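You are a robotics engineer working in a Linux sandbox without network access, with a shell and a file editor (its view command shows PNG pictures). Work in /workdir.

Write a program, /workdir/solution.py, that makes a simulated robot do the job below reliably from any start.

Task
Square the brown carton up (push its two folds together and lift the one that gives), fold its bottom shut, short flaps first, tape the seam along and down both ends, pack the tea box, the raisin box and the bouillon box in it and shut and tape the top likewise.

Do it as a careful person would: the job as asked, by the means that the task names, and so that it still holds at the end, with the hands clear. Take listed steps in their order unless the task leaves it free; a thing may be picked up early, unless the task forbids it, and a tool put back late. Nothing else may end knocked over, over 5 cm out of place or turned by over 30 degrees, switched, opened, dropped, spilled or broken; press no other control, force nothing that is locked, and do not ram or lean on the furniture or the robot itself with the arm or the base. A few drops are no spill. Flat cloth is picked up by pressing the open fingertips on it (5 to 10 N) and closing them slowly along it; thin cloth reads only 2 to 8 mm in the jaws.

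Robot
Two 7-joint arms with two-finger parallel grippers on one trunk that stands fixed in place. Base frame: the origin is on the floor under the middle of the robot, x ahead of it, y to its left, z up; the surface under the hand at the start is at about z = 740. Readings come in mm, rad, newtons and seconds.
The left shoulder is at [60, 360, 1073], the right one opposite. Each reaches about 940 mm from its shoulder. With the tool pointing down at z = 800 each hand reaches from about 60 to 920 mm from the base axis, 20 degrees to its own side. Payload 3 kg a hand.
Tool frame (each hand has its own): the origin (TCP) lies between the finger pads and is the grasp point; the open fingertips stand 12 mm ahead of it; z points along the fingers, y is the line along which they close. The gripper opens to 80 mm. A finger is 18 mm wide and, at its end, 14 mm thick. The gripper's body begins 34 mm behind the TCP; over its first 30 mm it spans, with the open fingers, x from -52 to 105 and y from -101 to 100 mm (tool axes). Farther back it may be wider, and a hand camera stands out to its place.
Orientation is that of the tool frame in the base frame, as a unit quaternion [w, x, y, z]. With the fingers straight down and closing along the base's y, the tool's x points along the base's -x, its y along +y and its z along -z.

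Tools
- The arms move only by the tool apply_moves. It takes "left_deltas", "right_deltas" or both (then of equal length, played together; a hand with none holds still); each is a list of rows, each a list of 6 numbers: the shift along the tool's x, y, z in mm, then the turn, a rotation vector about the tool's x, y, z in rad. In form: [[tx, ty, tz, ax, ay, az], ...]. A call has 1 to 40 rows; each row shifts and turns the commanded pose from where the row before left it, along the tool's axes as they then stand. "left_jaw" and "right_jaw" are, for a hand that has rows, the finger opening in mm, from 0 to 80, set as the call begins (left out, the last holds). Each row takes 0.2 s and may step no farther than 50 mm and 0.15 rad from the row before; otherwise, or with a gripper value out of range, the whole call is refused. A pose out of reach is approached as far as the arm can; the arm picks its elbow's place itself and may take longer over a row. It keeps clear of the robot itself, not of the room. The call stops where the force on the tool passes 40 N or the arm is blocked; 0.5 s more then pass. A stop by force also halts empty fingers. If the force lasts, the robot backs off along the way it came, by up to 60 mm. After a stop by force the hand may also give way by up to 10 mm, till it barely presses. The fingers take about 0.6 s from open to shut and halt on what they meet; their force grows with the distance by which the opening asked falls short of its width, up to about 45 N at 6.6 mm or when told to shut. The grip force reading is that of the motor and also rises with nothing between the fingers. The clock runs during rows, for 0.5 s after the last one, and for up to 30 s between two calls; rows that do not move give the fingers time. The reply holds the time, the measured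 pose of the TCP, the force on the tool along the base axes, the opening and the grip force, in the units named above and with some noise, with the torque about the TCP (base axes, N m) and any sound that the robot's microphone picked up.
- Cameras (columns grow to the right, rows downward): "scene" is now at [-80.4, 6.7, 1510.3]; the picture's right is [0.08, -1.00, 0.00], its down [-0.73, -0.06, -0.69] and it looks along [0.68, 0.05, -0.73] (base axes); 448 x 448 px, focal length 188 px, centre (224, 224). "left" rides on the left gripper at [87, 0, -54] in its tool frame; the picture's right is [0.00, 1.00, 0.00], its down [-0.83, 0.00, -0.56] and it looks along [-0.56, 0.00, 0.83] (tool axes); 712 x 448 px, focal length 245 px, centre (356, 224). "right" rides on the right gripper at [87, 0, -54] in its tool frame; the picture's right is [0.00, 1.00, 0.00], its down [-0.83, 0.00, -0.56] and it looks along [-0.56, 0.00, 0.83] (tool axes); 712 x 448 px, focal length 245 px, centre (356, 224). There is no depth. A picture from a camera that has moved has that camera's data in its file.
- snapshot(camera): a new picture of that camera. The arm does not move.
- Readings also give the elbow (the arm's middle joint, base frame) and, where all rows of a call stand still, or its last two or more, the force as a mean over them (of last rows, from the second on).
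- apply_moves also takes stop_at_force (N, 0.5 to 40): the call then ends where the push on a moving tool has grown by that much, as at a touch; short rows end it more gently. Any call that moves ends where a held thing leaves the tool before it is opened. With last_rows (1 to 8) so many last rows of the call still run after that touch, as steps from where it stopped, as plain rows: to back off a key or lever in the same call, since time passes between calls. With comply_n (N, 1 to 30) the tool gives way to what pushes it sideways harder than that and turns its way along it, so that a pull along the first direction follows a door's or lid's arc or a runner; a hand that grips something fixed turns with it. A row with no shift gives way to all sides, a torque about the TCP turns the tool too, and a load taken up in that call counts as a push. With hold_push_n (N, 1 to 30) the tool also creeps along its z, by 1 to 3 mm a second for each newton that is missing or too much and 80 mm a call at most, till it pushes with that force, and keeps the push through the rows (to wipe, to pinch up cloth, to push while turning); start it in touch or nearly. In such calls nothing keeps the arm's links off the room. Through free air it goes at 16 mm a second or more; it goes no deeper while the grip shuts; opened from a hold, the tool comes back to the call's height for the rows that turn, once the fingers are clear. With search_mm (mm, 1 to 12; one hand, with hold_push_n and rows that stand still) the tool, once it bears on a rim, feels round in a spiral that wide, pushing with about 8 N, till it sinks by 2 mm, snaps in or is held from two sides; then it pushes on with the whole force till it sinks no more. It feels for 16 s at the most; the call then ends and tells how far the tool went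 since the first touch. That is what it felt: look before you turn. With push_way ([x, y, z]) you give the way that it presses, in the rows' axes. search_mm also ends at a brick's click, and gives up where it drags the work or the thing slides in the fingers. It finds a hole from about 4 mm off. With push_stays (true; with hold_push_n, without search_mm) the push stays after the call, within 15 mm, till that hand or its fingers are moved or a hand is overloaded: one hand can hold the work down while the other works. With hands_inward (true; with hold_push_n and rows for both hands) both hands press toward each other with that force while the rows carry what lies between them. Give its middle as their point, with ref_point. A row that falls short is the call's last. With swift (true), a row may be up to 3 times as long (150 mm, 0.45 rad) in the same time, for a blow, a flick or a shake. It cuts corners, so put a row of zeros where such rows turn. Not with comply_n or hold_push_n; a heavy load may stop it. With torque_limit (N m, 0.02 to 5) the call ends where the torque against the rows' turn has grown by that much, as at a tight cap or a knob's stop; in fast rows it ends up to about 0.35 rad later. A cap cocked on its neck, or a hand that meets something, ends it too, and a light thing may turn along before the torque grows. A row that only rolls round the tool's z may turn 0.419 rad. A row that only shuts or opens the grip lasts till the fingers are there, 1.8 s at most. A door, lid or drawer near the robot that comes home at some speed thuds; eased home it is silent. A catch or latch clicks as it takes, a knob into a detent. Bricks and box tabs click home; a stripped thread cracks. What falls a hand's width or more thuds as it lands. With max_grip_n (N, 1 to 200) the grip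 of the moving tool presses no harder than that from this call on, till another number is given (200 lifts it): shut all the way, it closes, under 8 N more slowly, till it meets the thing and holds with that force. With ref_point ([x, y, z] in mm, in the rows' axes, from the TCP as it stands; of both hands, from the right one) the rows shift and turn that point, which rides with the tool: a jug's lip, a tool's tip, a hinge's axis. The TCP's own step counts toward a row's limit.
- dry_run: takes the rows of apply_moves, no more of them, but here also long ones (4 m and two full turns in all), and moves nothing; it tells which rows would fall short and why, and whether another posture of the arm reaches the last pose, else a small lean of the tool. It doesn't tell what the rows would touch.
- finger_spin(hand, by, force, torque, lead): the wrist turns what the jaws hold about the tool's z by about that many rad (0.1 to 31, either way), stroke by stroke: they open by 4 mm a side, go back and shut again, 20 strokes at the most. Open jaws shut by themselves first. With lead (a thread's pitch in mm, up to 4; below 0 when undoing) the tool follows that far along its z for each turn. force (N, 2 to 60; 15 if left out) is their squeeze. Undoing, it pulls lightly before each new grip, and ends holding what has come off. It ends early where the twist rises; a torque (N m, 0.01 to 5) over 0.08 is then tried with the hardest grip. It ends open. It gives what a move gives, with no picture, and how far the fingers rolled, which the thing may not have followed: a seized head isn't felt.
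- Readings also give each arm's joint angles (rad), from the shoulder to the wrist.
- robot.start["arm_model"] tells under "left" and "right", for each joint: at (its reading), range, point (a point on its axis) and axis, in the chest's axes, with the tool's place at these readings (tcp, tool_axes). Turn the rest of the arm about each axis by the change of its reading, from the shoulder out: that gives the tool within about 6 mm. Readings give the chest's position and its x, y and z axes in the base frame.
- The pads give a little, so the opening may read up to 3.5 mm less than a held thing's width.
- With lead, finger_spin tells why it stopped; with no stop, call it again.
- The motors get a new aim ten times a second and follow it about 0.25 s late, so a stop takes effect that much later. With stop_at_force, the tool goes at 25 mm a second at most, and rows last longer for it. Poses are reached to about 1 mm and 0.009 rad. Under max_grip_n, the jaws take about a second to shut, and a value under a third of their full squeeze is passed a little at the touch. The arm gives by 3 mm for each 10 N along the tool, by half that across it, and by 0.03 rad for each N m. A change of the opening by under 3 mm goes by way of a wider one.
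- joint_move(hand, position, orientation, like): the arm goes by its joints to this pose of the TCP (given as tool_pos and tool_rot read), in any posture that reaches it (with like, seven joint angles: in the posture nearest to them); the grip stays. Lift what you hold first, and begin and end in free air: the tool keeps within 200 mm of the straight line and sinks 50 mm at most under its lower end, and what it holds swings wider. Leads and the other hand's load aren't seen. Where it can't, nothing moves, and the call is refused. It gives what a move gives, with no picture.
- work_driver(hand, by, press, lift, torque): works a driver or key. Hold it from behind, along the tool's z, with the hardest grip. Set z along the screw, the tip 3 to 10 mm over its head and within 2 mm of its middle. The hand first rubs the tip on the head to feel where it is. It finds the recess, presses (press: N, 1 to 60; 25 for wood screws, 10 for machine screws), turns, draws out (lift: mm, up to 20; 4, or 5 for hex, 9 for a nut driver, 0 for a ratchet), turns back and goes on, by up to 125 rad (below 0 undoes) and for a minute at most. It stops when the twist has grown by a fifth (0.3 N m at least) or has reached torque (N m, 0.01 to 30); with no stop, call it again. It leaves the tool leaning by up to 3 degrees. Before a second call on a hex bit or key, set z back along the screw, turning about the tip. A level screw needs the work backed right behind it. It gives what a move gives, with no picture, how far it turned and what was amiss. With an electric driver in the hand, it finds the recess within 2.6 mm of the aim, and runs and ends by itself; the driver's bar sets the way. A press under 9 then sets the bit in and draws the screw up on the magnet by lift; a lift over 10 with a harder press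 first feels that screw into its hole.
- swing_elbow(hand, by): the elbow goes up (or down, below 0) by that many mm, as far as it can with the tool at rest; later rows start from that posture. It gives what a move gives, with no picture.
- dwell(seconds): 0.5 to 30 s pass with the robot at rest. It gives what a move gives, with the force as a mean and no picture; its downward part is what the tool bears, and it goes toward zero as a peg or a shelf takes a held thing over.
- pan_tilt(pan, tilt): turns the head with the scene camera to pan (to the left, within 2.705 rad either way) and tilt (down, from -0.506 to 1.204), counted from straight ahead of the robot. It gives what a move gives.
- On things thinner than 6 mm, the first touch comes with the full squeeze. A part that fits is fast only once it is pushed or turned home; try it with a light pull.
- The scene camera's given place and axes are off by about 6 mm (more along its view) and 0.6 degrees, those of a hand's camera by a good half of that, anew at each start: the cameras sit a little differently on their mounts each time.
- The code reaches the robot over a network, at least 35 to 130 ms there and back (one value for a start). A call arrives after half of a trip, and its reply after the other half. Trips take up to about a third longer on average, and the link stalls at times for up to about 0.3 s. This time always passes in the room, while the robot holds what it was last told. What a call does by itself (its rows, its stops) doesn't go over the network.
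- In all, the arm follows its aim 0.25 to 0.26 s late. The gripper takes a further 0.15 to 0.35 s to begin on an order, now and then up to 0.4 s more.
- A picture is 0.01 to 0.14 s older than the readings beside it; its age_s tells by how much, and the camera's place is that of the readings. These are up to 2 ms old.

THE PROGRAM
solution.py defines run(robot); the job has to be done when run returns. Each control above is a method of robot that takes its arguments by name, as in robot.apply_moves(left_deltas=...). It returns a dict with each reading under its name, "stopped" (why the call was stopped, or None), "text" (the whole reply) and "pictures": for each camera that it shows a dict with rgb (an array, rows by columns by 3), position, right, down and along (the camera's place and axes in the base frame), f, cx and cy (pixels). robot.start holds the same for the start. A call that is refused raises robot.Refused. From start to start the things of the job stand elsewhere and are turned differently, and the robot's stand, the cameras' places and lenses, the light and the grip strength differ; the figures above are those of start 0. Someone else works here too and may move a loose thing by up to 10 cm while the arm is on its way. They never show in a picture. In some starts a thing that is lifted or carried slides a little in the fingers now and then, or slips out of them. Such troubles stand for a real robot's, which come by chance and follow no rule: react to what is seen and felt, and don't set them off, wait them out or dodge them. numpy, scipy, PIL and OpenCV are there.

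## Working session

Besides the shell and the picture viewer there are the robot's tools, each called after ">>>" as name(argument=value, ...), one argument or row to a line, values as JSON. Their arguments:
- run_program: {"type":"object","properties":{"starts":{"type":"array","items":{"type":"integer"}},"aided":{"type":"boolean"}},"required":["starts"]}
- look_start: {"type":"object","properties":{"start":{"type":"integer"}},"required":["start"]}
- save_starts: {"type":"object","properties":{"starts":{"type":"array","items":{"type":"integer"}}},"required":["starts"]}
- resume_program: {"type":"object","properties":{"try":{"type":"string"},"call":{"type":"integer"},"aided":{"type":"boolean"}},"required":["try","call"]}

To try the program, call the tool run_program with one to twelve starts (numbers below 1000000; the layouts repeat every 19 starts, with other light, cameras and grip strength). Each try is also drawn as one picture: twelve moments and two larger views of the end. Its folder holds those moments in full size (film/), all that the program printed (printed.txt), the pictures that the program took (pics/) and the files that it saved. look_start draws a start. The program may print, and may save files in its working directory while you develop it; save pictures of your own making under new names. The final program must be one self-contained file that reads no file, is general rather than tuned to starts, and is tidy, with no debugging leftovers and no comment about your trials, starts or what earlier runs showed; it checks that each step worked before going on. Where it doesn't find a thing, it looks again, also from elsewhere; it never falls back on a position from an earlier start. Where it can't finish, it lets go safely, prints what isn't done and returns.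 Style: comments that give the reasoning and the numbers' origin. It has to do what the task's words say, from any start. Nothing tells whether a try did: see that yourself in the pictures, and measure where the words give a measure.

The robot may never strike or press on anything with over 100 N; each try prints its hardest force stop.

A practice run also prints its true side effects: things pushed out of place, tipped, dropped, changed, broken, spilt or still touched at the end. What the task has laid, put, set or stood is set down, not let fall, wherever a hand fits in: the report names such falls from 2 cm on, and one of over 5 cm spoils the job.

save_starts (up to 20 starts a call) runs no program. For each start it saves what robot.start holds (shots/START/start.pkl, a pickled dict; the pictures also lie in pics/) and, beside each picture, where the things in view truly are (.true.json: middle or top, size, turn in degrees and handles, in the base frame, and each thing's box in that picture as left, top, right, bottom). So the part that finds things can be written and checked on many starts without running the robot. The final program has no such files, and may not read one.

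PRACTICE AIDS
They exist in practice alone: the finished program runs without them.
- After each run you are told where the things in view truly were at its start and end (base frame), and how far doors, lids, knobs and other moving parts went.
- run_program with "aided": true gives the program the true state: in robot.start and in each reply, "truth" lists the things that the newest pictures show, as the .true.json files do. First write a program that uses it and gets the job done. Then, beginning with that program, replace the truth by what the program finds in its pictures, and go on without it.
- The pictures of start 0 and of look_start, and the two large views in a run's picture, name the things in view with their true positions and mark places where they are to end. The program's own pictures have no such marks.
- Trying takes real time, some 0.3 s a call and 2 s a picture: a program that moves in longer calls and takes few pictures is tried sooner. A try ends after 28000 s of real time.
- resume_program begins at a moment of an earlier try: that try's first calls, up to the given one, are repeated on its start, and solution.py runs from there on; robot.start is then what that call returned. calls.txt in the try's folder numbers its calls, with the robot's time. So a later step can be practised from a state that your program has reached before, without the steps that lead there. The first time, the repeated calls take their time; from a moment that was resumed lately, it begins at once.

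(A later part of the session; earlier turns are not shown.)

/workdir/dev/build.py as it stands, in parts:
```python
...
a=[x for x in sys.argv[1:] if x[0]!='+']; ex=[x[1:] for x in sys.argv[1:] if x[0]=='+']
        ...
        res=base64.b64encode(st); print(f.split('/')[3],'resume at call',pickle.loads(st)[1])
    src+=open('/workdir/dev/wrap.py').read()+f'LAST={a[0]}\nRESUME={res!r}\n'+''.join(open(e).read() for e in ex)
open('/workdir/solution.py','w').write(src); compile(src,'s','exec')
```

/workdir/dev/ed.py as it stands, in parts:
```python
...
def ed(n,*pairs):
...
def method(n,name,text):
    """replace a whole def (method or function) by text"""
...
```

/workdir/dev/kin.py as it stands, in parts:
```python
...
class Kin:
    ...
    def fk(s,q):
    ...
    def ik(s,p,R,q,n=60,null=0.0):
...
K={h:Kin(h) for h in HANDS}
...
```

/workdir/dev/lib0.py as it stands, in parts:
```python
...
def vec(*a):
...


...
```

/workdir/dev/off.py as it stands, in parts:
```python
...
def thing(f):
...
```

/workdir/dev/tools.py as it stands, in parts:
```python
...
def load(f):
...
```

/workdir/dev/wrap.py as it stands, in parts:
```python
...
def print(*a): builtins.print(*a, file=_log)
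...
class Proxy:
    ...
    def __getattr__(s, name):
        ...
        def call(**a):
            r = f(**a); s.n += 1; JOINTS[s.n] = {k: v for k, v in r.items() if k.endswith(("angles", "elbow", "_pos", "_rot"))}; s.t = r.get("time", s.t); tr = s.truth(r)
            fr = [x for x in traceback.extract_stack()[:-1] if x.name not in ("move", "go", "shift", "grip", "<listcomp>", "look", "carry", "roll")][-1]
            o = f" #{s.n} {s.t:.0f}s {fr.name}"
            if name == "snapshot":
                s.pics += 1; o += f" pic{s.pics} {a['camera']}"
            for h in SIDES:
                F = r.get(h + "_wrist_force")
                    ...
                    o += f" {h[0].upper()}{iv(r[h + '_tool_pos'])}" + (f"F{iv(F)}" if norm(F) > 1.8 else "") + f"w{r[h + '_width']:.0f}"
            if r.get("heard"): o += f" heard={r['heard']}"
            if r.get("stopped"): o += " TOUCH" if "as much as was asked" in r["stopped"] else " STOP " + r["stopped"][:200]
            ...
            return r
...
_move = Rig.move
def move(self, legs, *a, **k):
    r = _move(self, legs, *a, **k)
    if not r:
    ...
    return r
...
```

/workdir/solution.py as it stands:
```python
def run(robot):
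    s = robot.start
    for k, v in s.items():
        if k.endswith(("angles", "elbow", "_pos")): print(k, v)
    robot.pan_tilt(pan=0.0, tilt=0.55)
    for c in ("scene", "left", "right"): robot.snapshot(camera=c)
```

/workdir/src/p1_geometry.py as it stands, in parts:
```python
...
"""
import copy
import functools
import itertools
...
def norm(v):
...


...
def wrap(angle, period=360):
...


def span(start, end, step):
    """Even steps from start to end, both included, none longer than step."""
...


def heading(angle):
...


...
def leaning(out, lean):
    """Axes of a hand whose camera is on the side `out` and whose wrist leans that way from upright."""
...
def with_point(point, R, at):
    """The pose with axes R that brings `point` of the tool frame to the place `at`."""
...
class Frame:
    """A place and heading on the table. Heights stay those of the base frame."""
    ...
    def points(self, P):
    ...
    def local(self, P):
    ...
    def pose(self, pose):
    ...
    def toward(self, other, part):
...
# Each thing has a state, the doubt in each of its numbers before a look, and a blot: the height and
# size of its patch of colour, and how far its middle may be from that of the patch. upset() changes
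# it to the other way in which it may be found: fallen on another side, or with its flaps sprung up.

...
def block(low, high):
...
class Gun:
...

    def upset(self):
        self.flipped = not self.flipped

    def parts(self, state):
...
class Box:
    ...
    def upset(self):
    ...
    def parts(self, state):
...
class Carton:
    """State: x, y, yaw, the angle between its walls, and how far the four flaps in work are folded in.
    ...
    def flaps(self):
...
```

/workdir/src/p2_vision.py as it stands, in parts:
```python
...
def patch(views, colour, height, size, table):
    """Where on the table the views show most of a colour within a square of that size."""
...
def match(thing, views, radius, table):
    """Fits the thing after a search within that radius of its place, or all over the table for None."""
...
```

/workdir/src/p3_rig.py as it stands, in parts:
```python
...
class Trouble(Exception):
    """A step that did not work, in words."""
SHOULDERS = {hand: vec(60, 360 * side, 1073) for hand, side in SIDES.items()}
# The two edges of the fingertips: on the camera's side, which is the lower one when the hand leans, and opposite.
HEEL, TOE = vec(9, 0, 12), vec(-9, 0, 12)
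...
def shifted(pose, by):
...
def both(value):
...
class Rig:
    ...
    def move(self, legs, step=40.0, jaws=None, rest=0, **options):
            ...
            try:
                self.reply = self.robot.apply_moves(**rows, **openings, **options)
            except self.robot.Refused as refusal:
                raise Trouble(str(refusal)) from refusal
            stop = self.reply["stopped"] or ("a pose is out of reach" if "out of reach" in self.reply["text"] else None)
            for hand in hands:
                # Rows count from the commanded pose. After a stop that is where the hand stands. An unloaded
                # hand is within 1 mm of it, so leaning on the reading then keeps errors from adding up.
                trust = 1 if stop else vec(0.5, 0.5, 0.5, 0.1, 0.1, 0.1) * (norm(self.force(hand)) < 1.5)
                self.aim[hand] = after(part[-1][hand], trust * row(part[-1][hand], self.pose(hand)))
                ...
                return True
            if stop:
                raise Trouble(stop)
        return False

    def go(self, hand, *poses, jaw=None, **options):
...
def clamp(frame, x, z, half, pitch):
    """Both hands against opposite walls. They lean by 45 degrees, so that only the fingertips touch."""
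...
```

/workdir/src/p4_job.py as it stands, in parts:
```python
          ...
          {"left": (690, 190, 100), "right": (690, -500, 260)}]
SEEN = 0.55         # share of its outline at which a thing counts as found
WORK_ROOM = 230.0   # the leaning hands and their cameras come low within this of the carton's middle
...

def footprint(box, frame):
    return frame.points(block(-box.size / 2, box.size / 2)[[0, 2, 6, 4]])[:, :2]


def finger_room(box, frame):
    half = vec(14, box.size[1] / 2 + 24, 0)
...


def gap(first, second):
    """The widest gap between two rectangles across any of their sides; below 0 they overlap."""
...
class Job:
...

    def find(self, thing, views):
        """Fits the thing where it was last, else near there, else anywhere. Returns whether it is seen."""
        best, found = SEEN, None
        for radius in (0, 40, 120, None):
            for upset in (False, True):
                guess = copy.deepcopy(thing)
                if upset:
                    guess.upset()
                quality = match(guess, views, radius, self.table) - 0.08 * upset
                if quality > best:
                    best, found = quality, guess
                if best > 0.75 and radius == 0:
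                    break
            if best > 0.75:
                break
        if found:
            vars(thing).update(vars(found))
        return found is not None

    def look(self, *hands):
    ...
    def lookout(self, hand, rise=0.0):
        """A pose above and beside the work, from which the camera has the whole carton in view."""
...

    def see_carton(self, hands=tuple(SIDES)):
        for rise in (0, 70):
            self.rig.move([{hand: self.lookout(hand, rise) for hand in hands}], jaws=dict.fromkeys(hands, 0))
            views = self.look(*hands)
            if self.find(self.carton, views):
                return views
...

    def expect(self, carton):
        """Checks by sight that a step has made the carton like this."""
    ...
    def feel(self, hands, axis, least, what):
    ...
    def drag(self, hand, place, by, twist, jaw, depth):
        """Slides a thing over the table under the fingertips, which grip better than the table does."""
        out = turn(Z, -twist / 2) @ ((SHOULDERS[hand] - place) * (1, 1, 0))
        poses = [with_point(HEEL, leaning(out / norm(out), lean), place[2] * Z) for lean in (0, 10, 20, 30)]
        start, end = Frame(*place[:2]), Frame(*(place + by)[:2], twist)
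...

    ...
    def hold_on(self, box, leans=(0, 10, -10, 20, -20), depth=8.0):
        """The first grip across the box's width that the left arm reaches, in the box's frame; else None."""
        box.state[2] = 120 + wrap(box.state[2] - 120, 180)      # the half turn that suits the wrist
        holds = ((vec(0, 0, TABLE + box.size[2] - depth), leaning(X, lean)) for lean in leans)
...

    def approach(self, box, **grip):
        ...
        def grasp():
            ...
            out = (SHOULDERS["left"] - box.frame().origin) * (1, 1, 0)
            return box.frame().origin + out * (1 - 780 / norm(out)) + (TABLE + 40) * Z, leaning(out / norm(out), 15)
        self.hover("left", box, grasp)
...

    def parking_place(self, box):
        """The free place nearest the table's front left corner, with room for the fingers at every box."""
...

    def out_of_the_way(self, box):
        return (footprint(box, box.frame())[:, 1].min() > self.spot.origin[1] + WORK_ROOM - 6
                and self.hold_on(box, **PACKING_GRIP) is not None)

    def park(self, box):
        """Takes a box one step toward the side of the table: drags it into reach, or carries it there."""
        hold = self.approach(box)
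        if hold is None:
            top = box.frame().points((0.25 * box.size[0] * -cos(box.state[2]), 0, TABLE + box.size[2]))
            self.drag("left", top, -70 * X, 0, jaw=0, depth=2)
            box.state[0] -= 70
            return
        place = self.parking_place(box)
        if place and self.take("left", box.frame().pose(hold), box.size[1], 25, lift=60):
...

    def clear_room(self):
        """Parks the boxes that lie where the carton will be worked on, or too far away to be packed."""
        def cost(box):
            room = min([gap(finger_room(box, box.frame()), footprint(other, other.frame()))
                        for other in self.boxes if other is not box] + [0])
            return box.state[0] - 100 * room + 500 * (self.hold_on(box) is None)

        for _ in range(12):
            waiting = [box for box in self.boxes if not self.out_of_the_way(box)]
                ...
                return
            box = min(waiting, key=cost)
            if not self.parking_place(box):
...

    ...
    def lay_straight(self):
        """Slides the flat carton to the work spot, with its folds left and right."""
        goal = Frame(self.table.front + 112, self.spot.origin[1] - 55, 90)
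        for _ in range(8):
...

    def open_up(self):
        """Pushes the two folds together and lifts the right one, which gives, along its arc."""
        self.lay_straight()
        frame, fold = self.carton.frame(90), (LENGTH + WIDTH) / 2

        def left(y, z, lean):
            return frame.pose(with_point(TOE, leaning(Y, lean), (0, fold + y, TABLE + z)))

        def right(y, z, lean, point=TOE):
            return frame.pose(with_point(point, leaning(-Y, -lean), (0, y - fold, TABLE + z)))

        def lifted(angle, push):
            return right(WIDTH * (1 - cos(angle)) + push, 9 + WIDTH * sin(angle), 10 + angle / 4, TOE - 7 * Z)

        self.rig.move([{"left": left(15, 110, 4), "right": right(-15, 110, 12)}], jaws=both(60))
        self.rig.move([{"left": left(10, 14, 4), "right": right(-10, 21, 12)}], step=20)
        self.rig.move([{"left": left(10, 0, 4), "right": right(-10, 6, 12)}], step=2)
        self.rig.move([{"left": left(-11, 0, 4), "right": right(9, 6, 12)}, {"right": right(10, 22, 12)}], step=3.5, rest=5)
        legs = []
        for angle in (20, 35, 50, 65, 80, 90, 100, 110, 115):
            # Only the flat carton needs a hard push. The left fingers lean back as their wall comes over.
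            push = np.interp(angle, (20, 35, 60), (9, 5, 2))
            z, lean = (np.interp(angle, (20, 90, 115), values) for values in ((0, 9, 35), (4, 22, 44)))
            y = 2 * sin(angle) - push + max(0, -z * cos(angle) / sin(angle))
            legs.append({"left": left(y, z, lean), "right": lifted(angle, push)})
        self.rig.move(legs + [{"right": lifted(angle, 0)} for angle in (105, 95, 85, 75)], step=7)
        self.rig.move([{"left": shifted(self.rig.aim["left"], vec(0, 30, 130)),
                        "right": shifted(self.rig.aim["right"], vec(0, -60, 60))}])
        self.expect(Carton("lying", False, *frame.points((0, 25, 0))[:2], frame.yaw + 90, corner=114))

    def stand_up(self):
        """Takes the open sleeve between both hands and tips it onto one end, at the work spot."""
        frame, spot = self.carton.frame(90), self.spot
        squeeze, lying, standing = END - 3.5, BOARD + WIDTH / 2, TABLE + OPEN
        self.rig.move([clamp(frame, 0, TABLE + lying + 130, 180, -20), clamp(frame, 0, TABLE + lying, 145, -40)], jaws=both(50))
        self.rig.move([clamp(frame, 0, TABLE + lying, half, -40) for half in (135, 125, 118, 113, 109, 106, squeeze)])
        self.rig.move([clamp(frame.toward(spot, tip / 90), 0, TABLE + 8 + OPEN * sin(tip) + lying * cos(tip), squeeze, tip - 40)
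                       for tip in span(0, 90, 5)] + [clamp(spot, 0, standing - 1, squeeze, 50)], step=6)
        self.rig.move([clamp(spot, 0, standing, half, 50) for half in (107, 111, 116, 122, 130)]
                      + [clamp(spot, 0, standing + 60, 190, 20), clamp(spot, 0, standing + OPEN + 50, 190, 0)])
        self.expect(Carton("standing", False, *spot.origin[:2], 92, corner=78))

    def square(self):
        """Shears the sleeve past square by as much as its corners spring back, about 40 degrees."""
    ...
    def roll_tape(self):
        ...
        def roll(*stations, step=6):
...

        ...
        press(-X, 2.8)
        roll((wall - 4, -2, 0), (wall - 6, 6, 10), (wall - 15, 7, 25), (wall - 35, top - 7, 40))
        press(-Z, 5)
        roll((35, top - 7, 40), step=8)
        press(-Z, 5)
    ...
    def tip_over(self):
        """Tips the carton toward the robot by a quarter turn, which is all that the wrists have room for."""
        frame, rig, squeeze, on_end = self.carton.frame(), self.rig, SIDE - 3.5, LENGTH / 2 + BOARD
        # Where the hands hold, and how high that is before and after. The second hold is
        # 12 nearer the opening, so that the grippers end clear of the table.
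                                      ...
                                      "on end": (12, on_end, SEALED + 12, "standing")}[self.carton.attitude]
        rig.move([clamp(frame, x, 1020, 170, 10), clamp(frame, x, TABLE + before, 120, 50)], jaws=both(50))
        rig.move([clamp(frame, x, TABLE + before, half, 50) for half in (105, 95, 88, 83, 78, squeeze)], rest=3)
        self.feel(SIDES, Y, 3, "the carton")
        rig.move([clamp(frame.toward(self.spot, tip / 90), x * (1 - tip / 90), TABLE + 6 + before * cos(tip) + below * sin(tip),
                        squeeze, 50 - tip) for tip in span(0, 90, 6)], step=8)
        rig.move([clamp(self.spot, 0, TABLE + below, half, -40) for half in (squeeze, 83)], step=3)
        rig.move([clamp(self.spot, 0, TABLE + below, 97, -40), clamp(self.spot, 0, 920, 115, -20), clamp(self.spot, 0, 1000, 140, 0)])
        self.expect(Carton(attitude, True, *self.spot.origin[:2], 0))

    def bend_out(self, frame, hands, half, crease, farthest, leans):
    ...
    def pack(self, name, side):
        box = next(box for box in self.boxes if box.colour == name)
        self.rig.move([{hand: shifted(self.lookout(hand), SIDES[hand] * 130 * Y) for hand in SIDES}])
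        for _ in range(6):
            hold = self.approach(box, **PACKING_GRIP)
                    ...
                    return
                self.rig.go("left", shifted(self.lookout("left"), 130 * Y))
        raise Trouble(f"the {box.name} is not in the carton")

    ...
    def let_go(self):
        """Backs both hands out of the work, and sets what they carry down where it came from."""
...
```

View /workdir/pics/m.png

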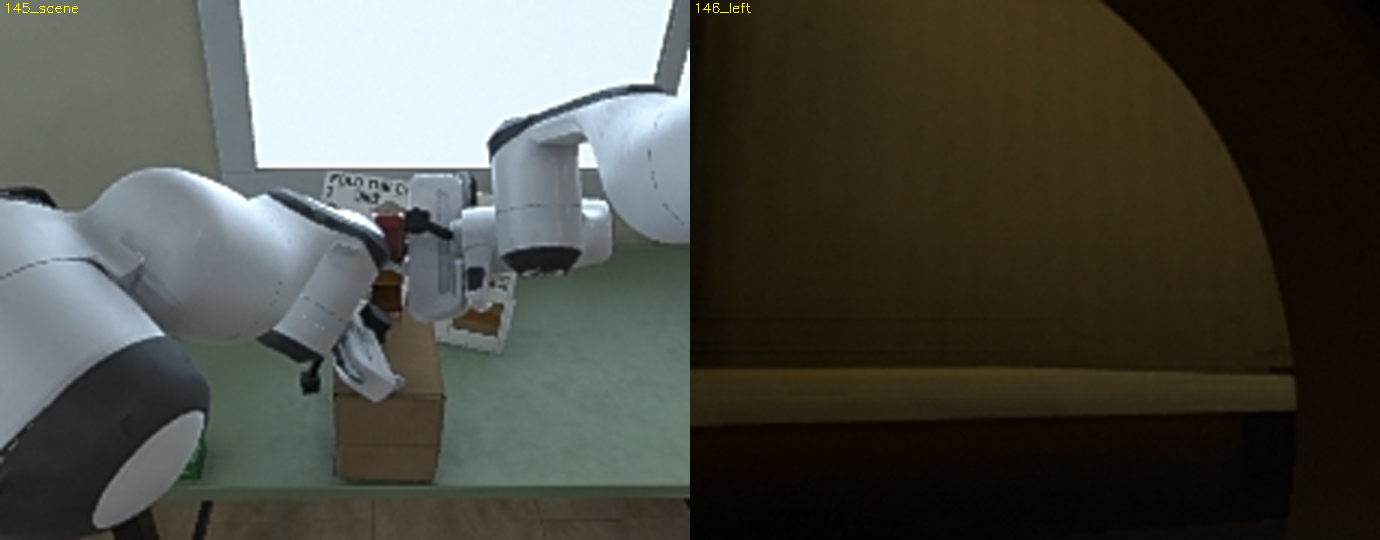

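```bash
cd /workdir && sed -n '/== 13/,/#259/p' runs/046_start45/log.txt | cut -c1-220; echo; sed -n '/== 1 /,/== 2/p' runs/046_start45/log.txt | grep -E 'FIND|put' | cut -c1-200; echo; sed -n '/#70 /,/#78/p' runs/046_start52/log.txt | cut -c1-250; grep CAL runs/046_start*/log.txt | cut -c1-80
```

```text
== 13 pack the raisin box (call 241, 518s)
 #242 520s pack L(580,240,1035)w0 R(580,-301,1035)w0
 #243 521s hover L(638,262,883)w80
 #244 521s hover pic58 left
  FIND#244 raisin box ok q[0.5, 0.23, 0.89, 0.47] (641,280,90) err(-0.1 -2.9 -0.5)
 #245 522s hover L(642,279,882)w80
 #246 522s hover pic59 left
  FIND#246 raisin box ok q[1.0] (641,281,90) err(-0.5 -1.7 -0.1)
 #247 524s take L(642,281,816)w70
 #248 526s take L(641,281,792)w70 TOUCH
 #249 526s take L(641,281,792)w70
 #250 528s take L(641,281,882)w70
 #251 529s hover L(640,282,882)w80
 #252 529s hover pic60 left
  FIND#252 raisin box ok q[0.97] (640,281,90) err(-0.5 -2.0 -0.3)
 #253 530s take L(640,282,817)w70
 #254 532s take L(640,282,792)w70 TOUCH
 #255 533s take L(640,282,792)w70
 #256 534s take L(638,280,881)w70
 #257 536s hover L(640,282,881)w80
 #258 536s hover pic61 left
  FIND#258 raisin box ok q[0.92] (641,281,90) err(-0.4 -2.1 -0.3)
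 #259 537s take L(643,281,818)w70

  FIND#11 tea box ok q[0.99] (633,129,120) err(1.0 -1.8 0.2)
 #16 28s put L(570,333,812)w54 | tea(570,335,799)y90 
 #17 31s put L(570,332,772)w54 TOUCH | tea(570,334,760)y90 
 #18 32s put L(570,332,772)w71
 #19 33s put L(571,331,882)w71
  FIND#20 tea box ok q[0.87] (570,332,90) err(-0.5 -1.7 -0.4)
  FIND#22 raisin box ok q[0.97] (729,-19,151) err(2.0 -1.4 -0.5)
 #27 45s put L(640,260,802)w54 | raisin(641,263,796)y90 
 #28 48s put L(638,262,761)w54 TOUCH | raisin(638,264,755)y90 
 #29 49s put L(638,262,761)w70
 #30 50s put L(639,261,870)w70
  FIND#31 raisin box ok q[0.99] (638,262,90) err(0.1 -2.1 0.1)
  FIND#33 bouillon box ok q[0.62, 0.39, 0.62, 0.39, 0.62, 0.39, 0.62, 0.37] (774,169,154) err(1.0 -1.9 -0.4)
 #38 63s put L(702,347,802)w45 | bouillon(702,349,792)y90 
 #39 66s put L(703,346,766)w45 TOUCH | bouillon(703,349,756)y90 
 #40 67s put L(703,346,766)w61
 #41 68s put L(700,347,877)w61
  FIND#42 bouillon box ok q[1.0] (702,347,90) err(-0.6 -1.8 -0.1)

 #70 119s see_carton L(604,111,1051)w0 R(604,-171,1051)w0
 #71 119s see_carton pic20 left
 #72 119s see_carton pic21 right
  FIND#72 carton ok q[0.96] (690,-86,87,178,0,0,0,0) err(0.9 -1.1 0.2)
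 #73 121s open_up L(695,118,865)w60 R(681,-288,864)w59
 #74 124s open_up L(695,112,764)w60 R(681,-282,774)w59
 #75 126s open_up L(700,112,753)F(-1,-2,4)w60 R(680,-282,760)w59
 #76 130s open_up L(701,104,752)F(0,21,5)w60 R(681,-271,776)F(-1,-17,1)w59 | carton(693,-10,746)y-93t2 
 #77 133s open_up L(702,108,753)F(-2,2,4)w60 R(682,-244,844)F(1,-4,0)w59 STOP stopped in row 13 (left hand): the force on the tool passed its limit at 40 N (the readings are from after the stop); the commanded pose is now the measured one | carton(69
Trying again to open the carton: stopped in row 13 (left hand): the force on the tool passed its limit at 40 N (the readings are from after the stop); the commanded pose is now the measured one
 #78 138s let_go L(703,115,1048)w60 R(684,-228,1050)w59 heard=thud | carton(700,15,742)y-96 LW=15 
runs/046_start45/log.txt:  CAL {'front': 528.0, 'left': 392.0} [ 1.   0.9 -3.5 -
runs/046_start46/log.txt:  CAL {'front': 528.0, 'left': 340.0} [ 2.1  2.  -2.8  
runs/046_start47/log.txt:  CAL {'front': 532.0, 'left': 338.0} [ 3.  -0.4 -8.1  
runs/046_start50/log.txt:  CAL {'front': 528.0, 'left': 542.0} [ 1.  -0.9  0.1 -
runs/046_start52/log.txt:  CAL {'front': 578.0, 'left': 392.0} [-1.4  2.5  5.  -
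runs/046_start55/log.txt:  CAL {'front': 528.0, 'left': 452.0} [-4.5  2.1  6.6  
```

```bash
cd /workdir && grep -E 'raisin\(' runs/046_start45/log.txt | cut -c1-200 | head; echo; grep -E 'FIND.*box' runs/046_start52/log.txt | cut -c1-150; echo;  grep -E 'raisin' runs/046_start47/log.txt | cut -c1-200 | head -8; cd dev; python3 - <<'E'
import json,glob
for s in range(19):
    T={}
    for f in glob.glob(f'/workdir/shots/{s}/**/*.true.json',recursive=True):
        t=json.load(open(f))
        for e in (t['things'] if isinstance(t,dict) else t): T[e['name']]=e
    print(s,*[f"{k.split()[-2][:4]}({T[k]['centre'][0]:.0f},{T[k]['centre'][1]:.0f},{T[k]['yaw']:.0f})" for k in ('brown carton','red tape gun','tea box','raisin box','bouillon box') if k in T])
E
```

```text
 #26 42s take L(730,-20,822)F(0,0,-2)w54 | raisin(729,-18,815)y151 
 #27 45s put L(640,260,802)w54 | raisin(641,263,796)y90 
 #28 48s put L(638,262,761)w54 TOUCH | raisin(638,264,755)y90 
 #78 138s open_up L(660,119,780)F(-3,-3,19)w60 R(643,-69,902)F(0,-2,2)w60 | carton(645,-36,757)y-95t9 raisin(639,275,755)y91 LW=122 
 #79 143s open_up L(662,127,790)F(-1,-1,25)w60 R(636,-154,909)F(-6,-3,17)w61 | carton(645,-35,742)y-95 raisin(642,281,755)y91 LW=79 
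 #80 144s open_up L(659,158,906)w60 R(636,-215,961)w60 | raisin(641,283,755)y90 LW=68 

  FIND#9 raisin box ok q[0.88] (875,80,5) err(-0.3 0.4 0.1)
  FIND#9 bouillon box ok q[0.92] (753,198,-29) err(-0.4 -0.7 0.0)
  FIND#9 tea box ok q[0.78] (735,12,-81) err(-0.8 -0.0 -0.8)
  FIND#11 tea box ok q[0.91] (734,10,100) err(-1.7 -1.5 -0.2)
  FIND#20 tea box ok q[0.96] (622,331,90) err(-2.2 -0.8 0.3)
  FIND#22 bouillon box ok q[1.0] (753,197,151) err(-0.1 -2.1 -0.0)
  FIND#31 bouillon box ok q[1.0] (685,255,90) err(-1.8 -0.6 0.1)
  FIND#33 raisin box ok q[0.93] (876,79,184) err(0.7 -1.1 -1.1)
  FIND#39 raisin box ok q[0.89] (806,80,184) err(1.1 -1.6 -0.2)
  FIND#48 raisin box ok q[0.96] (745,342,90) err(-1.5 -0.7 0.1)

  FIND#9 raisin box ok q[0.84] (792,-64,-75) err(-0.8 0.2 -0.4)
  FIND#33 raisin box ok q[1.0] (794,-65,105) err(0.6 -0.6 -0.2)
 #35 59s drag L(794,-62,772)w0 | raisin(873,-15,755)y-69 
  FIND#38 raisin box ok q[0.0, 0.0, 0.0, 0.0, 0.46, 0.09, 0.98, 0.39] (873,-16,111) err(0.3 -1.4 0.4)
  FIND#40 raisin box ok q[1.0] (873,-15,112) err(0.5 -0.4 0.7)
  FIND#48 raisin box ok q[1.0] (874,-16,112) err(1.0 -0.6 0.7)
  FIND#56 raisin box ok q[1.0] (874,-15,111) err(0.9 -0.4 0.4)
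0 brow(747,-211,-86) tape(754,-616,10) tea(683,53,-179) rais(811,-19,80) boui(698,194,-52)
1 brow(773,-269,-111) tea(723,14,32) rais(832,-16,-99) boui(746,189,85)
2 brow(651,-151,-89) tape(768,-516,24) tea(619,147,-176) rais(745,49,168) boui(765,165,-156)
3 brow(690,-118,-78) tea(629,177,78) rais(734,77,23) boui(729,185,-151)
4 brow(748,-197,-114) tea(828,200,73) rais(820,20,123) boui(609,25,47)
5 brow(720,-195,-90) tape(754,-616,10) tea(591,68,70) rais(767,200,56) boui(791,104,174)
6 brow(665,-10,-94) tape(775,-449,34) tea(907,113,-10) rais(873,258,142) boui(665,231,61)
7 tea(632,131,120) rais(727,-18,151) boui(773,170,154)
8 brow(645,-267,-66) tea(647,82,167) rais(622,-84,-161) boui(772,46,171)
9 tea(590,-45,-165) rais(793,-64,-75) boui(754,132,164)
10 brow(689,-179,-83) tea(648,133,91) rais(791,62,-11) boui(601,7,-8)
11 brow(687,-156,-70) tea(723,234,23) rais(677,65,135) boui(847,206,-61)
12 brow(711,-83,-82) tea(690,248,-150) rais(867,195,22) boui(687,390,-153)
13 brow(720,-45,-90) tape(754,-466,10) tea(642,246,-97) rais(784,206,-105) boui(813,333,-7)
14 brow(764,-213,-100) tea(736,12,100) rais(875,80,5) boui(753,199,-29)
15 brow(739,-164,-76) tea(621,27,-44) rais(782,38,29) boui(678,182,159)
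16 tea(664,102,87) rais(790,109,85) boui(839,234,-127)
17 brow(668,-263,-97) tea(613,157,-96) rais(728,136,50) boui(596,-52,36)
18 brow(727,-218,-88) tea(663,27,178) rais(834,49,-6) boui(707,115,171)
```

```bash
cd /workdir/dev && cat off.py | head -30; python3 - <<'E'
from kin import K,np
import off
from off import *
for h in SIDES:
  for z in (1035,1107):
    out = heading(180 - 65 * SIDES[h]); p=vec(645,-30,0)+155*out+z*Z; R=leaning(out,15)
    print(h,p.round())
    for q3 in (-0.9,-0.45,0,0.45,0.9):
        s=SIDES[h]
        q,e=K[h].ik(p,R,[0.4*s-q3,0.25,q3,1.8,0.2*s,1.1,-0.7*s],null=1e-9)
        print('  ',round(e,4),q.round(2).tolist(),K[h].fk(q)[2][3].round())
E
grep -E 'open_up' ../runs/046_start{46,55}/log.txt | cut -c1-200
```

```text
import sys,glob,pickle,time; sys.path.insert(0,'/workdir/dev')
from tools import load
for f in sorted(glob.glob('/workdir/src/p*.py')): exec(open(f).read())
np.set_printoptions(precision=2,suppress=True,linewidth=200)
def finds(d):
    d=glob.glob(f'/workdir/runs/{d}*')[0] if d[0]!='/' else d
    pics=[p for p in sorted(glob.glob(d+'/pics/*.png')) if '/000_' not in p]
    F=pickle.load(open(d+'/state.pkl','rb'))['finds']
    import re
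    total=max([int(x) for x in re.findall(r' pic(\d+) ',open(d+'/log.txt').read())]); pics=pics[-total:]
    for f in F: f['files']=pics[f['pic']-f['count']:f['pic']]; f['dir']=d; f['pics']=pics
    return F
def mkview(f,p,mounts=None):
    h='left' if 'left' in p else 'right'; t=object.__new__(Table); t.__dict__.update(f['table'])
    v=View(load(p),f['casts'][h],(mounts or f['mounts'])[h]); v.leave_out_floor(t); return v
def views(f,mounts=None): return [mkview(f,p,mounts) for p in f['files']]
def thing(f):
    t=object.__new__(globals()[f['cls']]); t.__dict__.update(pickle.loads(f['before'])); return t
def draw(v,things):
    im=np.clip(v.rgb,0,255).astype(np.uint8)[:,:,::-1].copy()
    for t in things:
        for p in outline(v,t.parts(t.state))[4]: cv2.circle(im,(int(round(p[0]*4)),int(round(p[1]*4))),3,(255,0,255),-1,cv2.LINE_AA,2)
    return im
left [ 579.  110. 1035.]
   0.0 [1.31, 0.06, -0.9, 2.18, 0.32, 0.76, -0.94] [ 141.  309. 1385.]
   0.0 [0.85, 0.04, -0.44, 2.18, 0.28, 0.75, -0.91] [ 144.  317. 1386.]
   0.0 [0.4, 0.04, 0.02, 2.18, 0.25, 0.74, -0.89] [ 146.  322. 1386.]
   0.0 [-0.06, 0.04, 0.48, 2.18, 0.23, 0.74, -0.87] [ 148.  327. 1386.]
   0.0 [-0.52, 0.06, 0.94, 2.18, 0.18, 0.73, -0.84] [ 152.  336. 1385.]
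left [ 579.  110. 1107.]
   0.0 [1.36, -0.07, -0.94, 2.08, 0.15, 0.91, -0.8] [ 131.  347. 1392.]
   0.0 [0.87, -0.04, -0.46, 2.08, 0.19, 0.91, -0.83] [ 127.  338. 1392.]
   0.0 [0.4, -0.04, 0.01, 2.08, 0.22, 0.92, -0.85] [ 124.  332. 1392.]
   0.0 [-0.08, -0.04, 0.48, 2.08, 0.24, 0.92, -0.86] [ 122.  327. 1392.]
   0.0 [-0.57, -0.07, 0.96, 2.08, 0.29, 0.93, -0.89] [ 118.  317. 1392.]
right [ 579. -170. 1035.]
   0.0006 [1.29, -0.04, -0.98, 2.25, 0.23, 0.75, -0.98] [ 135. -347. 1391.]
   0.0002 [0.53, -0.02, -0.22, 2.25, 0.27, 0.76, -1.01] [ 132. -338. 1391.]
   0.0003 [0.0, -0.02, 0.31, 2.25, 0.29, 0.76, -1.02] [ 131. -335. 1391.]
   0.0 [-0.47, -0.03, 0.78, 2.24, 0.31, 0.76, -1.03] [ 130. -331. 1391.]
   0.0 [-0.91, -0.06, 1.21, 2.24, 0.36, 0.77, -1.07] [ 127. -320. 1390.]
right [ 579. -170. 1107.]
   0.0001 [1.29, -0.18, -0.95, 2.15, 0.05, 0.91, -0.83] [ 122. -387. 1393.]
   0.0 [0.56, -0.1, -0.25, 2.14, 0.21, 0.93, -0.94] [ 111. -352. 1396.]
   0.0001 [0.02, -0.1, 0.27, 2.14, 0.28, 0.94, -0.99] [ 106. -337. 1396.]
   0.001 [-0.45, -0.13, 0.73, 2.14, 0.35, 0.96, -1.04] [ 101. -319. 1394.]
   0.0005 [-0.85, -0.22, 1.09, 2.13, 0.48, 1.0, -1.13] [  94. -287. 1390.]
../runs/046_start46/log.txt: #67 119s open_up L(633,120,863)w60 R(653,-287,863)w60
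../runs/046_start46/log.txt: #68 120s open_up L(632,114,766)w60 R(652,-282,775)w60
../runs/046_start46/log.txt: #69 122s open_up L(632,114,753)F(-1,0,5)w60 R(652,-282,759)w60
../runs/046_start46/log.txt: #70 126s open_up L(635,103,753)F(-2,20,7)w60 R(652,-272,776)F(1,-19,1)w60 | carton(638,-12,742)y-87 LW=8 
../runs/046_start46/log.txt: #71 135s open_up L(634,113,782)F(0,-9,21)w60 R(641,-73,903)F(0,-2,2)w60 | carton(639,-46,757)y-87t8 tea(655,288,759)y91 LW=122 
../runs/046_start46/log.txt: #72 139s open_up L(636,125,793)F(-2,-1,29)w60 R(646,-161,909)F(-4,-3,12)w60 | carton(640,-44,742)y-88 tea(656,300,759)y92 LW=78 
../runs/046_start46/log.txt: #73 141s open_up L(632,153,907)w60 R(647,-220,962)w60 | tea(655,301,760)y91 LW=66 
../runs/046_start55/log.txt: #53 84s open_up L(650,116,861)w60 R(641,-290,864)w60
../runs/046_start55/log.txt: #54 87s open_up L(649,112,764)w60 R(638,-286,773)w60
../runs/046_start55/log.txt: #55 89s open_up L(650,111,753)F(-1,1,3)w60 R(638,-284,760)w60
../runs/046_start55/log.txt: #56 93s open_up L(652,99,753)F(-1,24,8)w60 R(640,-276,775)F(0,-20,1)w60 | carton(646,-15,746)y-92t2 
../runs/046_start55/log.txt: #57 101s open_up L(651,114,772)F(0,2,-1)w60 R(646,-76,902)F(-1,-2,0)w60 | carton(646,-44,764)y-91t6 LW=125 
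../runs/046_start55/log.txt: #58 106s open_up L(650,121,778)w60 R(644,-164,908)F(-1,-3,12)w60 | carton(645,-29,742)y-91 LW=76 
../runs/046_start55/log.txt: #59 107s open_up L(652,150,908)w60 R(644,-222,961)w60 | LW=66 
```

```bash
cd /workdir && python3 - <<'E'
import sys; sys.path.insert(0,'dev')
from ed import *
ed(1,'import copy\n','import contextlib\nimport copy\n',
'''# size of its patch of colour, and how far its middle may be from that of the patch. upset() changes
# it to the other way in which it may be found: fallen on another side, or with its flaps sprung up.''',
'''# size of its patch of colour, and how far its middle may be from that of the patch. guises() are
# the other ways in which it may be found: fallen on another side, half open, with its flaps sprung up.''',
'''    def upset(self):
        self.flipped = not self.flipped
''','''    def guises(self):
        return [{"flipped": not self.flipped}]
''',
'''    def upset(self):
        self.size = self.size[[0, 2, 1]]
''','''    def guises(self):
        return [{"size": self.size[[0, 2, 1]]}]
''',
'''    def upset(self):
        self.flaps[:] = np.minimum(self.flaps, (60, 60, 42, 42))
''','''    def guises(self):
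        if self.attitude == "lying":
            return [{"state": vec(*self.state[:3], corner, 0, 0, 0, 0), "doubt": vec(30, 30, 15, 10, 1, 1, 1, 1)}
                    for corner in (163, 138, 114)]
        return [{"state": vec(*self.state[:4], *np.minimum(self.flaps, (60, 60, 42, 42)))}]
''')
ed(3,'''# The two edges of''','''# Joint angles with the elbow up and a little outward, for a hand above the work.
ELBOW_UP = [0.1, 0.0, 0.3, 2.2, 0.25, 0.8, -0.9]
# The two edges of''',
'''            try:
                self.reply = self.robot.apply_moves(**rows, **openings, **options)
            except self.robot.Refused as refusal:
                raise Trouble(str(refusal)) from refusal
            stop = self.reply["stopped"] or ("a pose is out of reach" if "out of reach" in self.reply["text"] else None)
''','''            stop = self.call(self.robot.apply_moves, **rows, **openings, **options)
            short = "out of reach" in self.reply["text"]
''','trust = 1 if stop else','trust = 1 if stop or short else',
'''            if stop:
                raise Trouble(stop)
        return False
''','''            if stop or short and max(norm(self.aim[hand][0] - part[-1][hand][0]) for hand in hands) > 20:
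                raise Trouble(stop or "a pose is out of reach")
        return False

    def unwind(self, hand):
        """The arm picks its elbow's place itself, and in time lets it wander inward, into the other's way."""
        if abs(self.reply[hand + "_joint angles"][2] - ELBOW_UP[2]) > 0.5:
            self.call(self.robot.joint_move, hand=hand, position=self.reply[hand + "_tool_pos"],
                      orientation=self.reply[hand + "_tool_rot"], like=ELBOW_UP)
            self.aim[hand] = self.pose(hand)
''','''    def move(self, legs,''','''    def call(self, control, **arguments):
        try:
            self.reply = control(**arguments)
        except self.robot.Refused as refusal:
            raise Trouble(str(refusal)) from refusal
        return self.reply["stopped"]

    def move(self, legs,''')
method(4,'footprint','''
def footprint(thing, frame=None):
    """The rectangle that a thing covers where it is, or would cover at `frame`."""
    corners = thing.frame().local(np.vstack(thing.parts(thing.state)))
    return (frame or thing.frame()).points(block(corners.min(axis=0), corners.max(axis=0))[[0, 2, 6, 4]])[:, :2]
''')
method(4,'finger_room','''
def finger_room(box, frame=None):
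    """The rectangle that the fingers need to come down on a box: 8 of play and 14 of finger on each side."""
    half = vec(14, box.size[1] / 2 + 24, 0)
    return (frame or box.frame()).points(block(-half, half)[[0, 2, 6, 4]])[:, :2]
''')
method(4,'find','''
    def find(self, thing, views):
        """Fits the thing where it was last, else near there, else anywhere. Returns whether it is seen."""
        best, found = SEEN, None
        for radius in (0, 40, 120, None):
            for guise in [{}] + thing.guises():
                guess = copy.deepcopy(thing)
                vars(guess).update(guise)
                quality = match(guess, views, radius, self.table) - 0.08 * bool(guise)
                if quality > best:
                    best, found = quality, guess
                if best > SURE and radius == 0:
                    break
            if best > SURE:
                break
        if found:
            vars(thing).update(vars(found))
        return found is not None
''')
ed(4,'SEEN = 0.55         # share of its outline at which a thing counts as found','SEEN, SURE = 0.55, 0.75     # shares of its outline at which a thing counts as found, and the search ends',
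'''    def see_carton(self''','''    def step_aside(self, *hands):
        self.rig.move([{hand: shifted(self.lookout(hand), 230 * SIDES[hand] * Y) for hand in hands}])

    def see_carton(self''',
'''            views = self.look(*hands)
            if self.find(self.carton''','''            for hand in hands:
                self.rig.unwind(hand)
            views = self.look(*hands)
            if self.find(self.carton''')
method(4,'expect','''
    @contextlib.contextmanager
    def leading_to(self, carton):
        """For work that should make the carton like this. Even if it is cut short, a look tells whether it did."""
        try:
            yield
        except Trouble as trouble:
            print("Cut short:", trouble)
            self.let_go()
        before, self.carton = self.carton, carton
        try:
            self.see_carton()
        except Trouble:
            self.carton = before
            raise
''')
method(4,'parking_place','''
    def room(self, box, place, mine=finger_room, theirs=footprint):
        """The least gap between a rectangle of the box at that place and one of each other box."""
        return min((gap(mine(box, place), theirs(other)) for other in self.boxes if other is not box), default=math.inf)

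    def parking_place(self, box):
        """The free place nearest the table's front left corner, with room for the fingers at every box."""
        half = box.size / 2
        for x in np.arange(self.table.front + half[1] + 15, 810, 4):
            for y in np.arange(min(self.table.left - half[0] - 8, 420), self.spot.origin[1] + WORK_ROOM + half[0], -8):
                place = Frame(x, y, 90)
                if (self.room(box, place, footprint) > 12 and self.room(box, place) > 2
                        and self.room(box, place, footprint, finger_room) > 2):
                    return place
        return None

    def pull_free(self, box):
        """Drags a box that is too far away, or too near another for the fingers, to where it can be gripped."""
        now, carton = box.frame(), footprint(self.carton)

        def cost(by):
            end = Frame(*(now.origin + by)[:2], now.yaw)
            x, y = footprint(box, end).T
            gaps = [x.min() - self.table.front, self.table.left - y.max(), gap(footprint(box, end), carton) - 20,
                    self.room(box, now.toward(end, 0.5), footprint), self.room(box, end, footprint), self.room(box, end)]
            too_far = max(0, norm((end.origin - SHOULDERS["left"])[:2]) - 770)
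            return sum(3 * max(0, 6 - width) for width in gaps) + too_far + 0.1 * norm(by)

        by = min((length * heading(way) for length in (25, 50, 80) for way in range(0, 360, 20)), key=cost)
        far = {hand: norm((now.origin - SHOULDERS[hand])[:2]) for hand in SIDES}
        hand, idle = ("right", "left") if far["left"] > max(far["right"], 880) else ("left", "right")
        # The fingers press toward the arm's side, but 20 inside the edge, so that the box does not tip.
        inner = np.maximum(box.size[:2] / 2 - 20, 0)
        near = np.clip(0.06 * now.local(SHOULDERS[hand])[:2], -inner, inner)
        self.step_aside(idle)
        self.drag(hand, now.points((*near, TABLE + box.size[2])), by, 0, jaw=0, depth=2)
        self.step_aside("right")
        box.state[:2] += by[:2]
''')
ed(4,'footprint(box, box.frame())[:, 1].min()','footprint(box)[:, 1].min()',
'''        if hold is None:
            top = box.frame().points((0.25 * box.size[0] * -cos(box.state[2]), 0, TABLE + box.size[2]))
            self.drag("left", top, -70 * X, 0, jaw=0, depth=2)
            box.state[0] -= 70
            return
''','''        if hold is None:
            return self.pull_free(box)
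''','drags it into reach, or carries it there','drags it free, or carries it there',
'''        def cost(box):
            room = min([gap(finger_room(box, box.frame()), footprint(other, other.frame()))
                        for other in self.boxes if other is not box] + [0])
            return box.state[0] - 100 * room + 500 * (self.hold_on(box) is None)

''','','''min(waiting, key=cost)''','''min(waiting, key=lambda other: (self.hold_on(other) is None, other.state[0]))''',
'''"""The first grip across the box's width that the left arm reaches, in the box's frame; else None."""
''','''"""A grip across the box's width, in the box's frame; None if the left arm or its fingers cannot get there."""
        if self.room(box, box.frame()) < -2:
            return None
''',
'''return box.frame().origin + out * (1 - 780 / norm(out))''','''return box.frame().origin + out * max(0, 1 - 780 / norm(out))''',
'for lean in (0, 10, 20, 30)]','for lean in (0, 10, 20, 30, 40)]',
'self.spot.origin[1] - 55, 90)','self.spot.origin[1] - 70, 90)',
'''        self.rig.move([{hand: shifted(self.lookout(hand), SIDES[hand] * 130 * Y) for hand in SIDES}])
''','''        self.step_aside(*SIDES)
''','''self.rig.go("left", shifted(self.lookout("left"), 130 * Y))''','self.step_aside("left")',
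'''(wall - 15, 7, 25), (wall - 35, top - 7, 40))''','''(wall - 15, 7, 20), (wall - 35, top - 7, 20))''',
'roll((35, top - 7, 40), step=8)','roll((35, top - 7, 20), step=8)')
method(4,'open_up','''
    def open_up(self):
        """Pushes the two folds together and lifts the right one, which gives, along its arc."""
        if self.carton.state[3] > 170:
            self.lay_straight()
        rig, fold, first = self.rig, (LENGTH + WIDTH) / 2, 178 - self.carton.state[3]
        x, y, _ = self.carton.frame().points((WIDTH / 2 * (cos(first) - 1), 0, 0))
        # As it opens the carton is slid to the right, so that the left hand's camera stays clear of the boxes.
        start, end = (Frame(x, at, self.carton.state[2] - 90) for at in (y, self.spot.origin[1] - 125))

        def hands(angle, left_push, right_push, left_up, right_up):
            # The left fingers stay at their fold, and lean back as its wall comes over.
            z, lean = (np.interp(angle, (0, 20, 50, 90, 115), values) for values in ((0, 1.5, 4, 9, 35), (4, 4, 4, 22, 44)))
            frame = start.toward(end, np.interp(angle, (first + 35, first + 36 + max(0, 55 - first)), (0, 1)))
            left = (0, fold + 2 * sin(angle) - left_push + z * max(0, math.tan(math.radians(max(angle, 90) - 90))), TABLE + z + left_up)
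            right = (0, WIDTH * (1 - cos(angle)) + right_push - fold, TABLE + WIDTH * sin(angle) + right_up)
            return {"left": frame.pose(with_point(TOE, leaning(Y, lean), left)),
                    "right": frame.pose(with_point(TOE, leaning(-Y, -max(12, 10 + angle / 4)), right))}

        with self.leading_to(Carton("lying", False, *end.points((0, 35, 0))[:2], end.yaw + 90, corner=114)):
            rig.move([hands(first, -15, -15, 110, 110)], jaws=both(60))
            rig.move([hands(first, -10, -10, 14, 21)], step=20)
            rig.move([hands(first, -10, -10, 0, 6)], step=2)
            if first < 10:
                # Only the flat carton needs a hard push, of about 20 N.
                rig.move([hands(first, 11, 9, 0, 6), hands(first, 11, 10, 0, 22)], step=3.5, rest=5)
            pushes = {angle: np.interp(angle, (20, 35, 60), (9, 5, 2)) for angle in (20, 35, 50, 65, 80, 90, 100, 110, 115)}
            rig.move([hands(angle, push, push - 2, 0, 2) for angle, push in pushes.items() if angle > first]
                     + [{"right": hands(115, 0, 0, 0, 0)["right"]}], step=7)
            rig.move([{"left": shifted(rig.aim["left"], vec(0, 30, 130)), "right": shifted(rig.aim["right"], vec(0, -60, 60))}])
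        if self.carton.state[3] > 130:
            raise Trouble("the carton fell flat again")
''')
E
grep -n 'self.expect' src/p4_job.py
```

```text
354:        self.expect(Carton("standing", False, *spot.origin[:2], 92, corner=78))
586:        self.expect(Carton(attitude, True, *self.spot.origin[:2], 0))
```

```bash
cd /workdir && python3 - <<'E'
import sys; sys.path.insert(0,'dev')
from ed import *
method(4,'open_up','''
    def open_up(self):
        """Pushes the two folds together and lifts the right one, which gives, along its arc."""
        if self.carton.state[3] > 170:
            self.lay_straight()
        rig, fold, first = self.rig, (LENGTH + WIDTH) / 2, 178 - self.carton.state[3]
        x, y, _ = self.carton.frame().points((WIDTH / 2 * (cos(first) - 1), 0, 0))
        # As it opens the carton is slid to the right, so that the left hand's camera stays clear of the boxes.
        start, end = (Frame(x, at, self.carton.state[2] - 90) for at in (y, self.spot.origin[1] - 125))

        def left(frame, angle, push, up=0.0):
            # These fingers stay low at their fold, and lean back as its wall comes over.
            z, lean, overhang = (np.interp(angle, (0, 20, 50, 90, 100, 115), values) for values in (
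                (0, 1.5, 4, 9, 19, 35), (4, 4, 4, 22, 31, 44), (0, 0.7, 1.5, 2, 5, 18)))
            return frame.pose(with_point(TOE, leaning(Y, lean), (0, fold + overhang - push, TABLE + z + up)))

        def right(frame, angle, push, up=0.0):
            return frame.pose(with_point(TOE - 7 * Z, leaning(-Y, -11 - angle / 4),
                                         (0, WIDTH * (1 - cos(angle)) + push - fold, TABLE + 9 + WIDTH * sin(angle) + up)))

        def hands(frame, angle, push, up=0.0):
            return {"left": left(frame, angle, push, up), "right": right(frame, angle, push, up + 4 * (angle < 10))}

        with self.leading_to(Carton("lying", False, *end.points((0, 30, 0))[:2], end.yaw + 90, corner=114)):
            rig.move([hands(start, first, -15, 110)], jaws=both(60))
            rig.move([hands(start, first, -10, 14)], step=20)
            rig.move([hands(start, first, -10)], step=2)
            if first < 10:
                # Only the flat carton needs a hard push, of about 20 N.
                rig.move([hands(start, first, 11), {"right": right(start, first, 12, 20)}], step=3.5, rest=5)
            arc = [angle for angle in (20, 35, 50, 65, 80, 90, 100, 110, 115) if angle > first]
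            rig.move([hands(start.toward(end, np.interp(k, (1, 5), (0, 1))), angle, np.interp(angle, (20, 35, 60), (9, 5, 2)))
                      for k, angle in enumerate(arc)] + [{"right": right(end, angle, 0)} for angle in (105, 95, 85, 75)], step=7)
            rig.move([{"left": shifted(rig.aim["left"], vec(0, 30, 130)), "right": shifted(rig.aim["right"], vec(0, -60, 60))}])
        if self.carton.state[3] > 130:
            raise Trouble("the carton fell flat again")
''')
method(4,'stand_up','''
    def stand_up(self):
        """Takes the open sleeve between both hands and tips it onto one end, at the work spot."""
        rig, frame, spot = self.rig, self.carton.frame(90), self.spot
        squeeze, lying, standing = END - 3.5, BOARD + WIDTH / 2, TABLE + OPEN
        with self.leading_to(Carton("standing", False, *spot.origin[:2], 92, corner=78)):
            rig.move([clamp(frame, 0, TABLE + lying + 130, 180, -20), clamp(frame, 0, TABLE + lying, 145, -40)], jaws=both(50))
            rig.move([clamp(frame, 0, TABLE + lying, half, -40) for half in (135, 125, 118, 113, 109, 106, squeeze)])
            rig.move([clamp(frame.toward(spot, tip / 90), 0, TABLE + 8 + OPEN * sin(tip) + lying * cos(tip), squeeze, tip - 40)
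                      for tip in span(0, 90, 5)] + [clamp(spot, 0, standing - 1, squeeze, 50)], step=6)
            rig.move([clamp(spot, 0, standing, half, 50) for half in (107, 111, 116, 122, 130)]
                     + [clamp(spot, 0, standing + 60, 190, 20), clamp(spot, 0, standing + OPEN + 50, 190, 0)])
''')
ed(4,'''        rig.move([clamp(frame, x, 1020, 170, 10), clamp(frame, x, TABLE + before, 120, 50)], jaws=both(50))
        rig.move([clamp(frame, x, TABLE + before, half, 50) for half in (105, 95, 88, 83, 78, squeeze)], rest=3)
        self.feel(SIDES, Y, 3, "the carton")
        rig.move([clamp(frame.toward(self.spot, tip / 90), x * (1 - tip / 90), TABLE + 6 + before * cos(tip) + below * sin(tip),
                        squeeze, 50 - tip) for tip in span(0, 90, 6)], step=8)
        rig.move([clamp(self.spot, 0, TABLE + below, half, -40) for half in (squeeze, 83)], step=3)
        rig.move([clamp(self.spot, 0, TABLE + below, 97, -40), clamp(self.spot, 0, 920, 115, -20), clamp(self.spot, 0, 1000, 140, 0)])
        self.expect(Carton(attitude, True, *self.spot.origin[:2], 0))
''','''        with self.leading_to(Carton(attitude, True, *spot.origin[:2], 0)):
            rig.move([clamp(frame, x, 1020, 170, 10), clamp(frame, x, TABLE + before, 120, 50)], jaws=both(50))
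            rig.move([clamp(frame, x, TABLE + before, half, 50) for half in (105, 95, 88, 83, 78, squeeze)], rest=3)
            self.feel(SIDES, Y, 3, "the carton")
            rig.move([clamp(frame.toward(spot, tip / 90), x * (1 - tip / 90), TABLE + 6 + before * cos(tip) + below * sin(tip),
                            squeeze, 50 - tip) for tip in span(0, 90, 6)], step=8)
            rig.move([clamp(spot, 0, TABLE + below, half, -40) for half in (squeeze, 83)], step=3)
            rig.move([clamp(spot, 0, TABLE + below, 97, -40), clamp(spot, 0, 920, 115, -20), clamp(spot, 0, 1000, 140, 0)])
''','''        frame, rig, squeeze, on_end = self.carton.frame(), self.rig, SIDE - 3.5, LENGTH / 2 + BOARD
''','''        rig, frame, spot = self.rig, self.carton.frame(), self.spot
        squeeze, on_end = SIDE - 3.5, LENGTH / 2 + BOARD
''')
ed('/workdir/dev/wrap.py','("move", "go",','("call", "move", "go",',
 '''            if r.get("heard"):''','''            if name == "joint_move": o += f" {a['hand']} {r[a['hand'] + '_joint angles']}"
            if r.get("heard"):''')
E
dev/build.py 99
```

```text
(no output)
```

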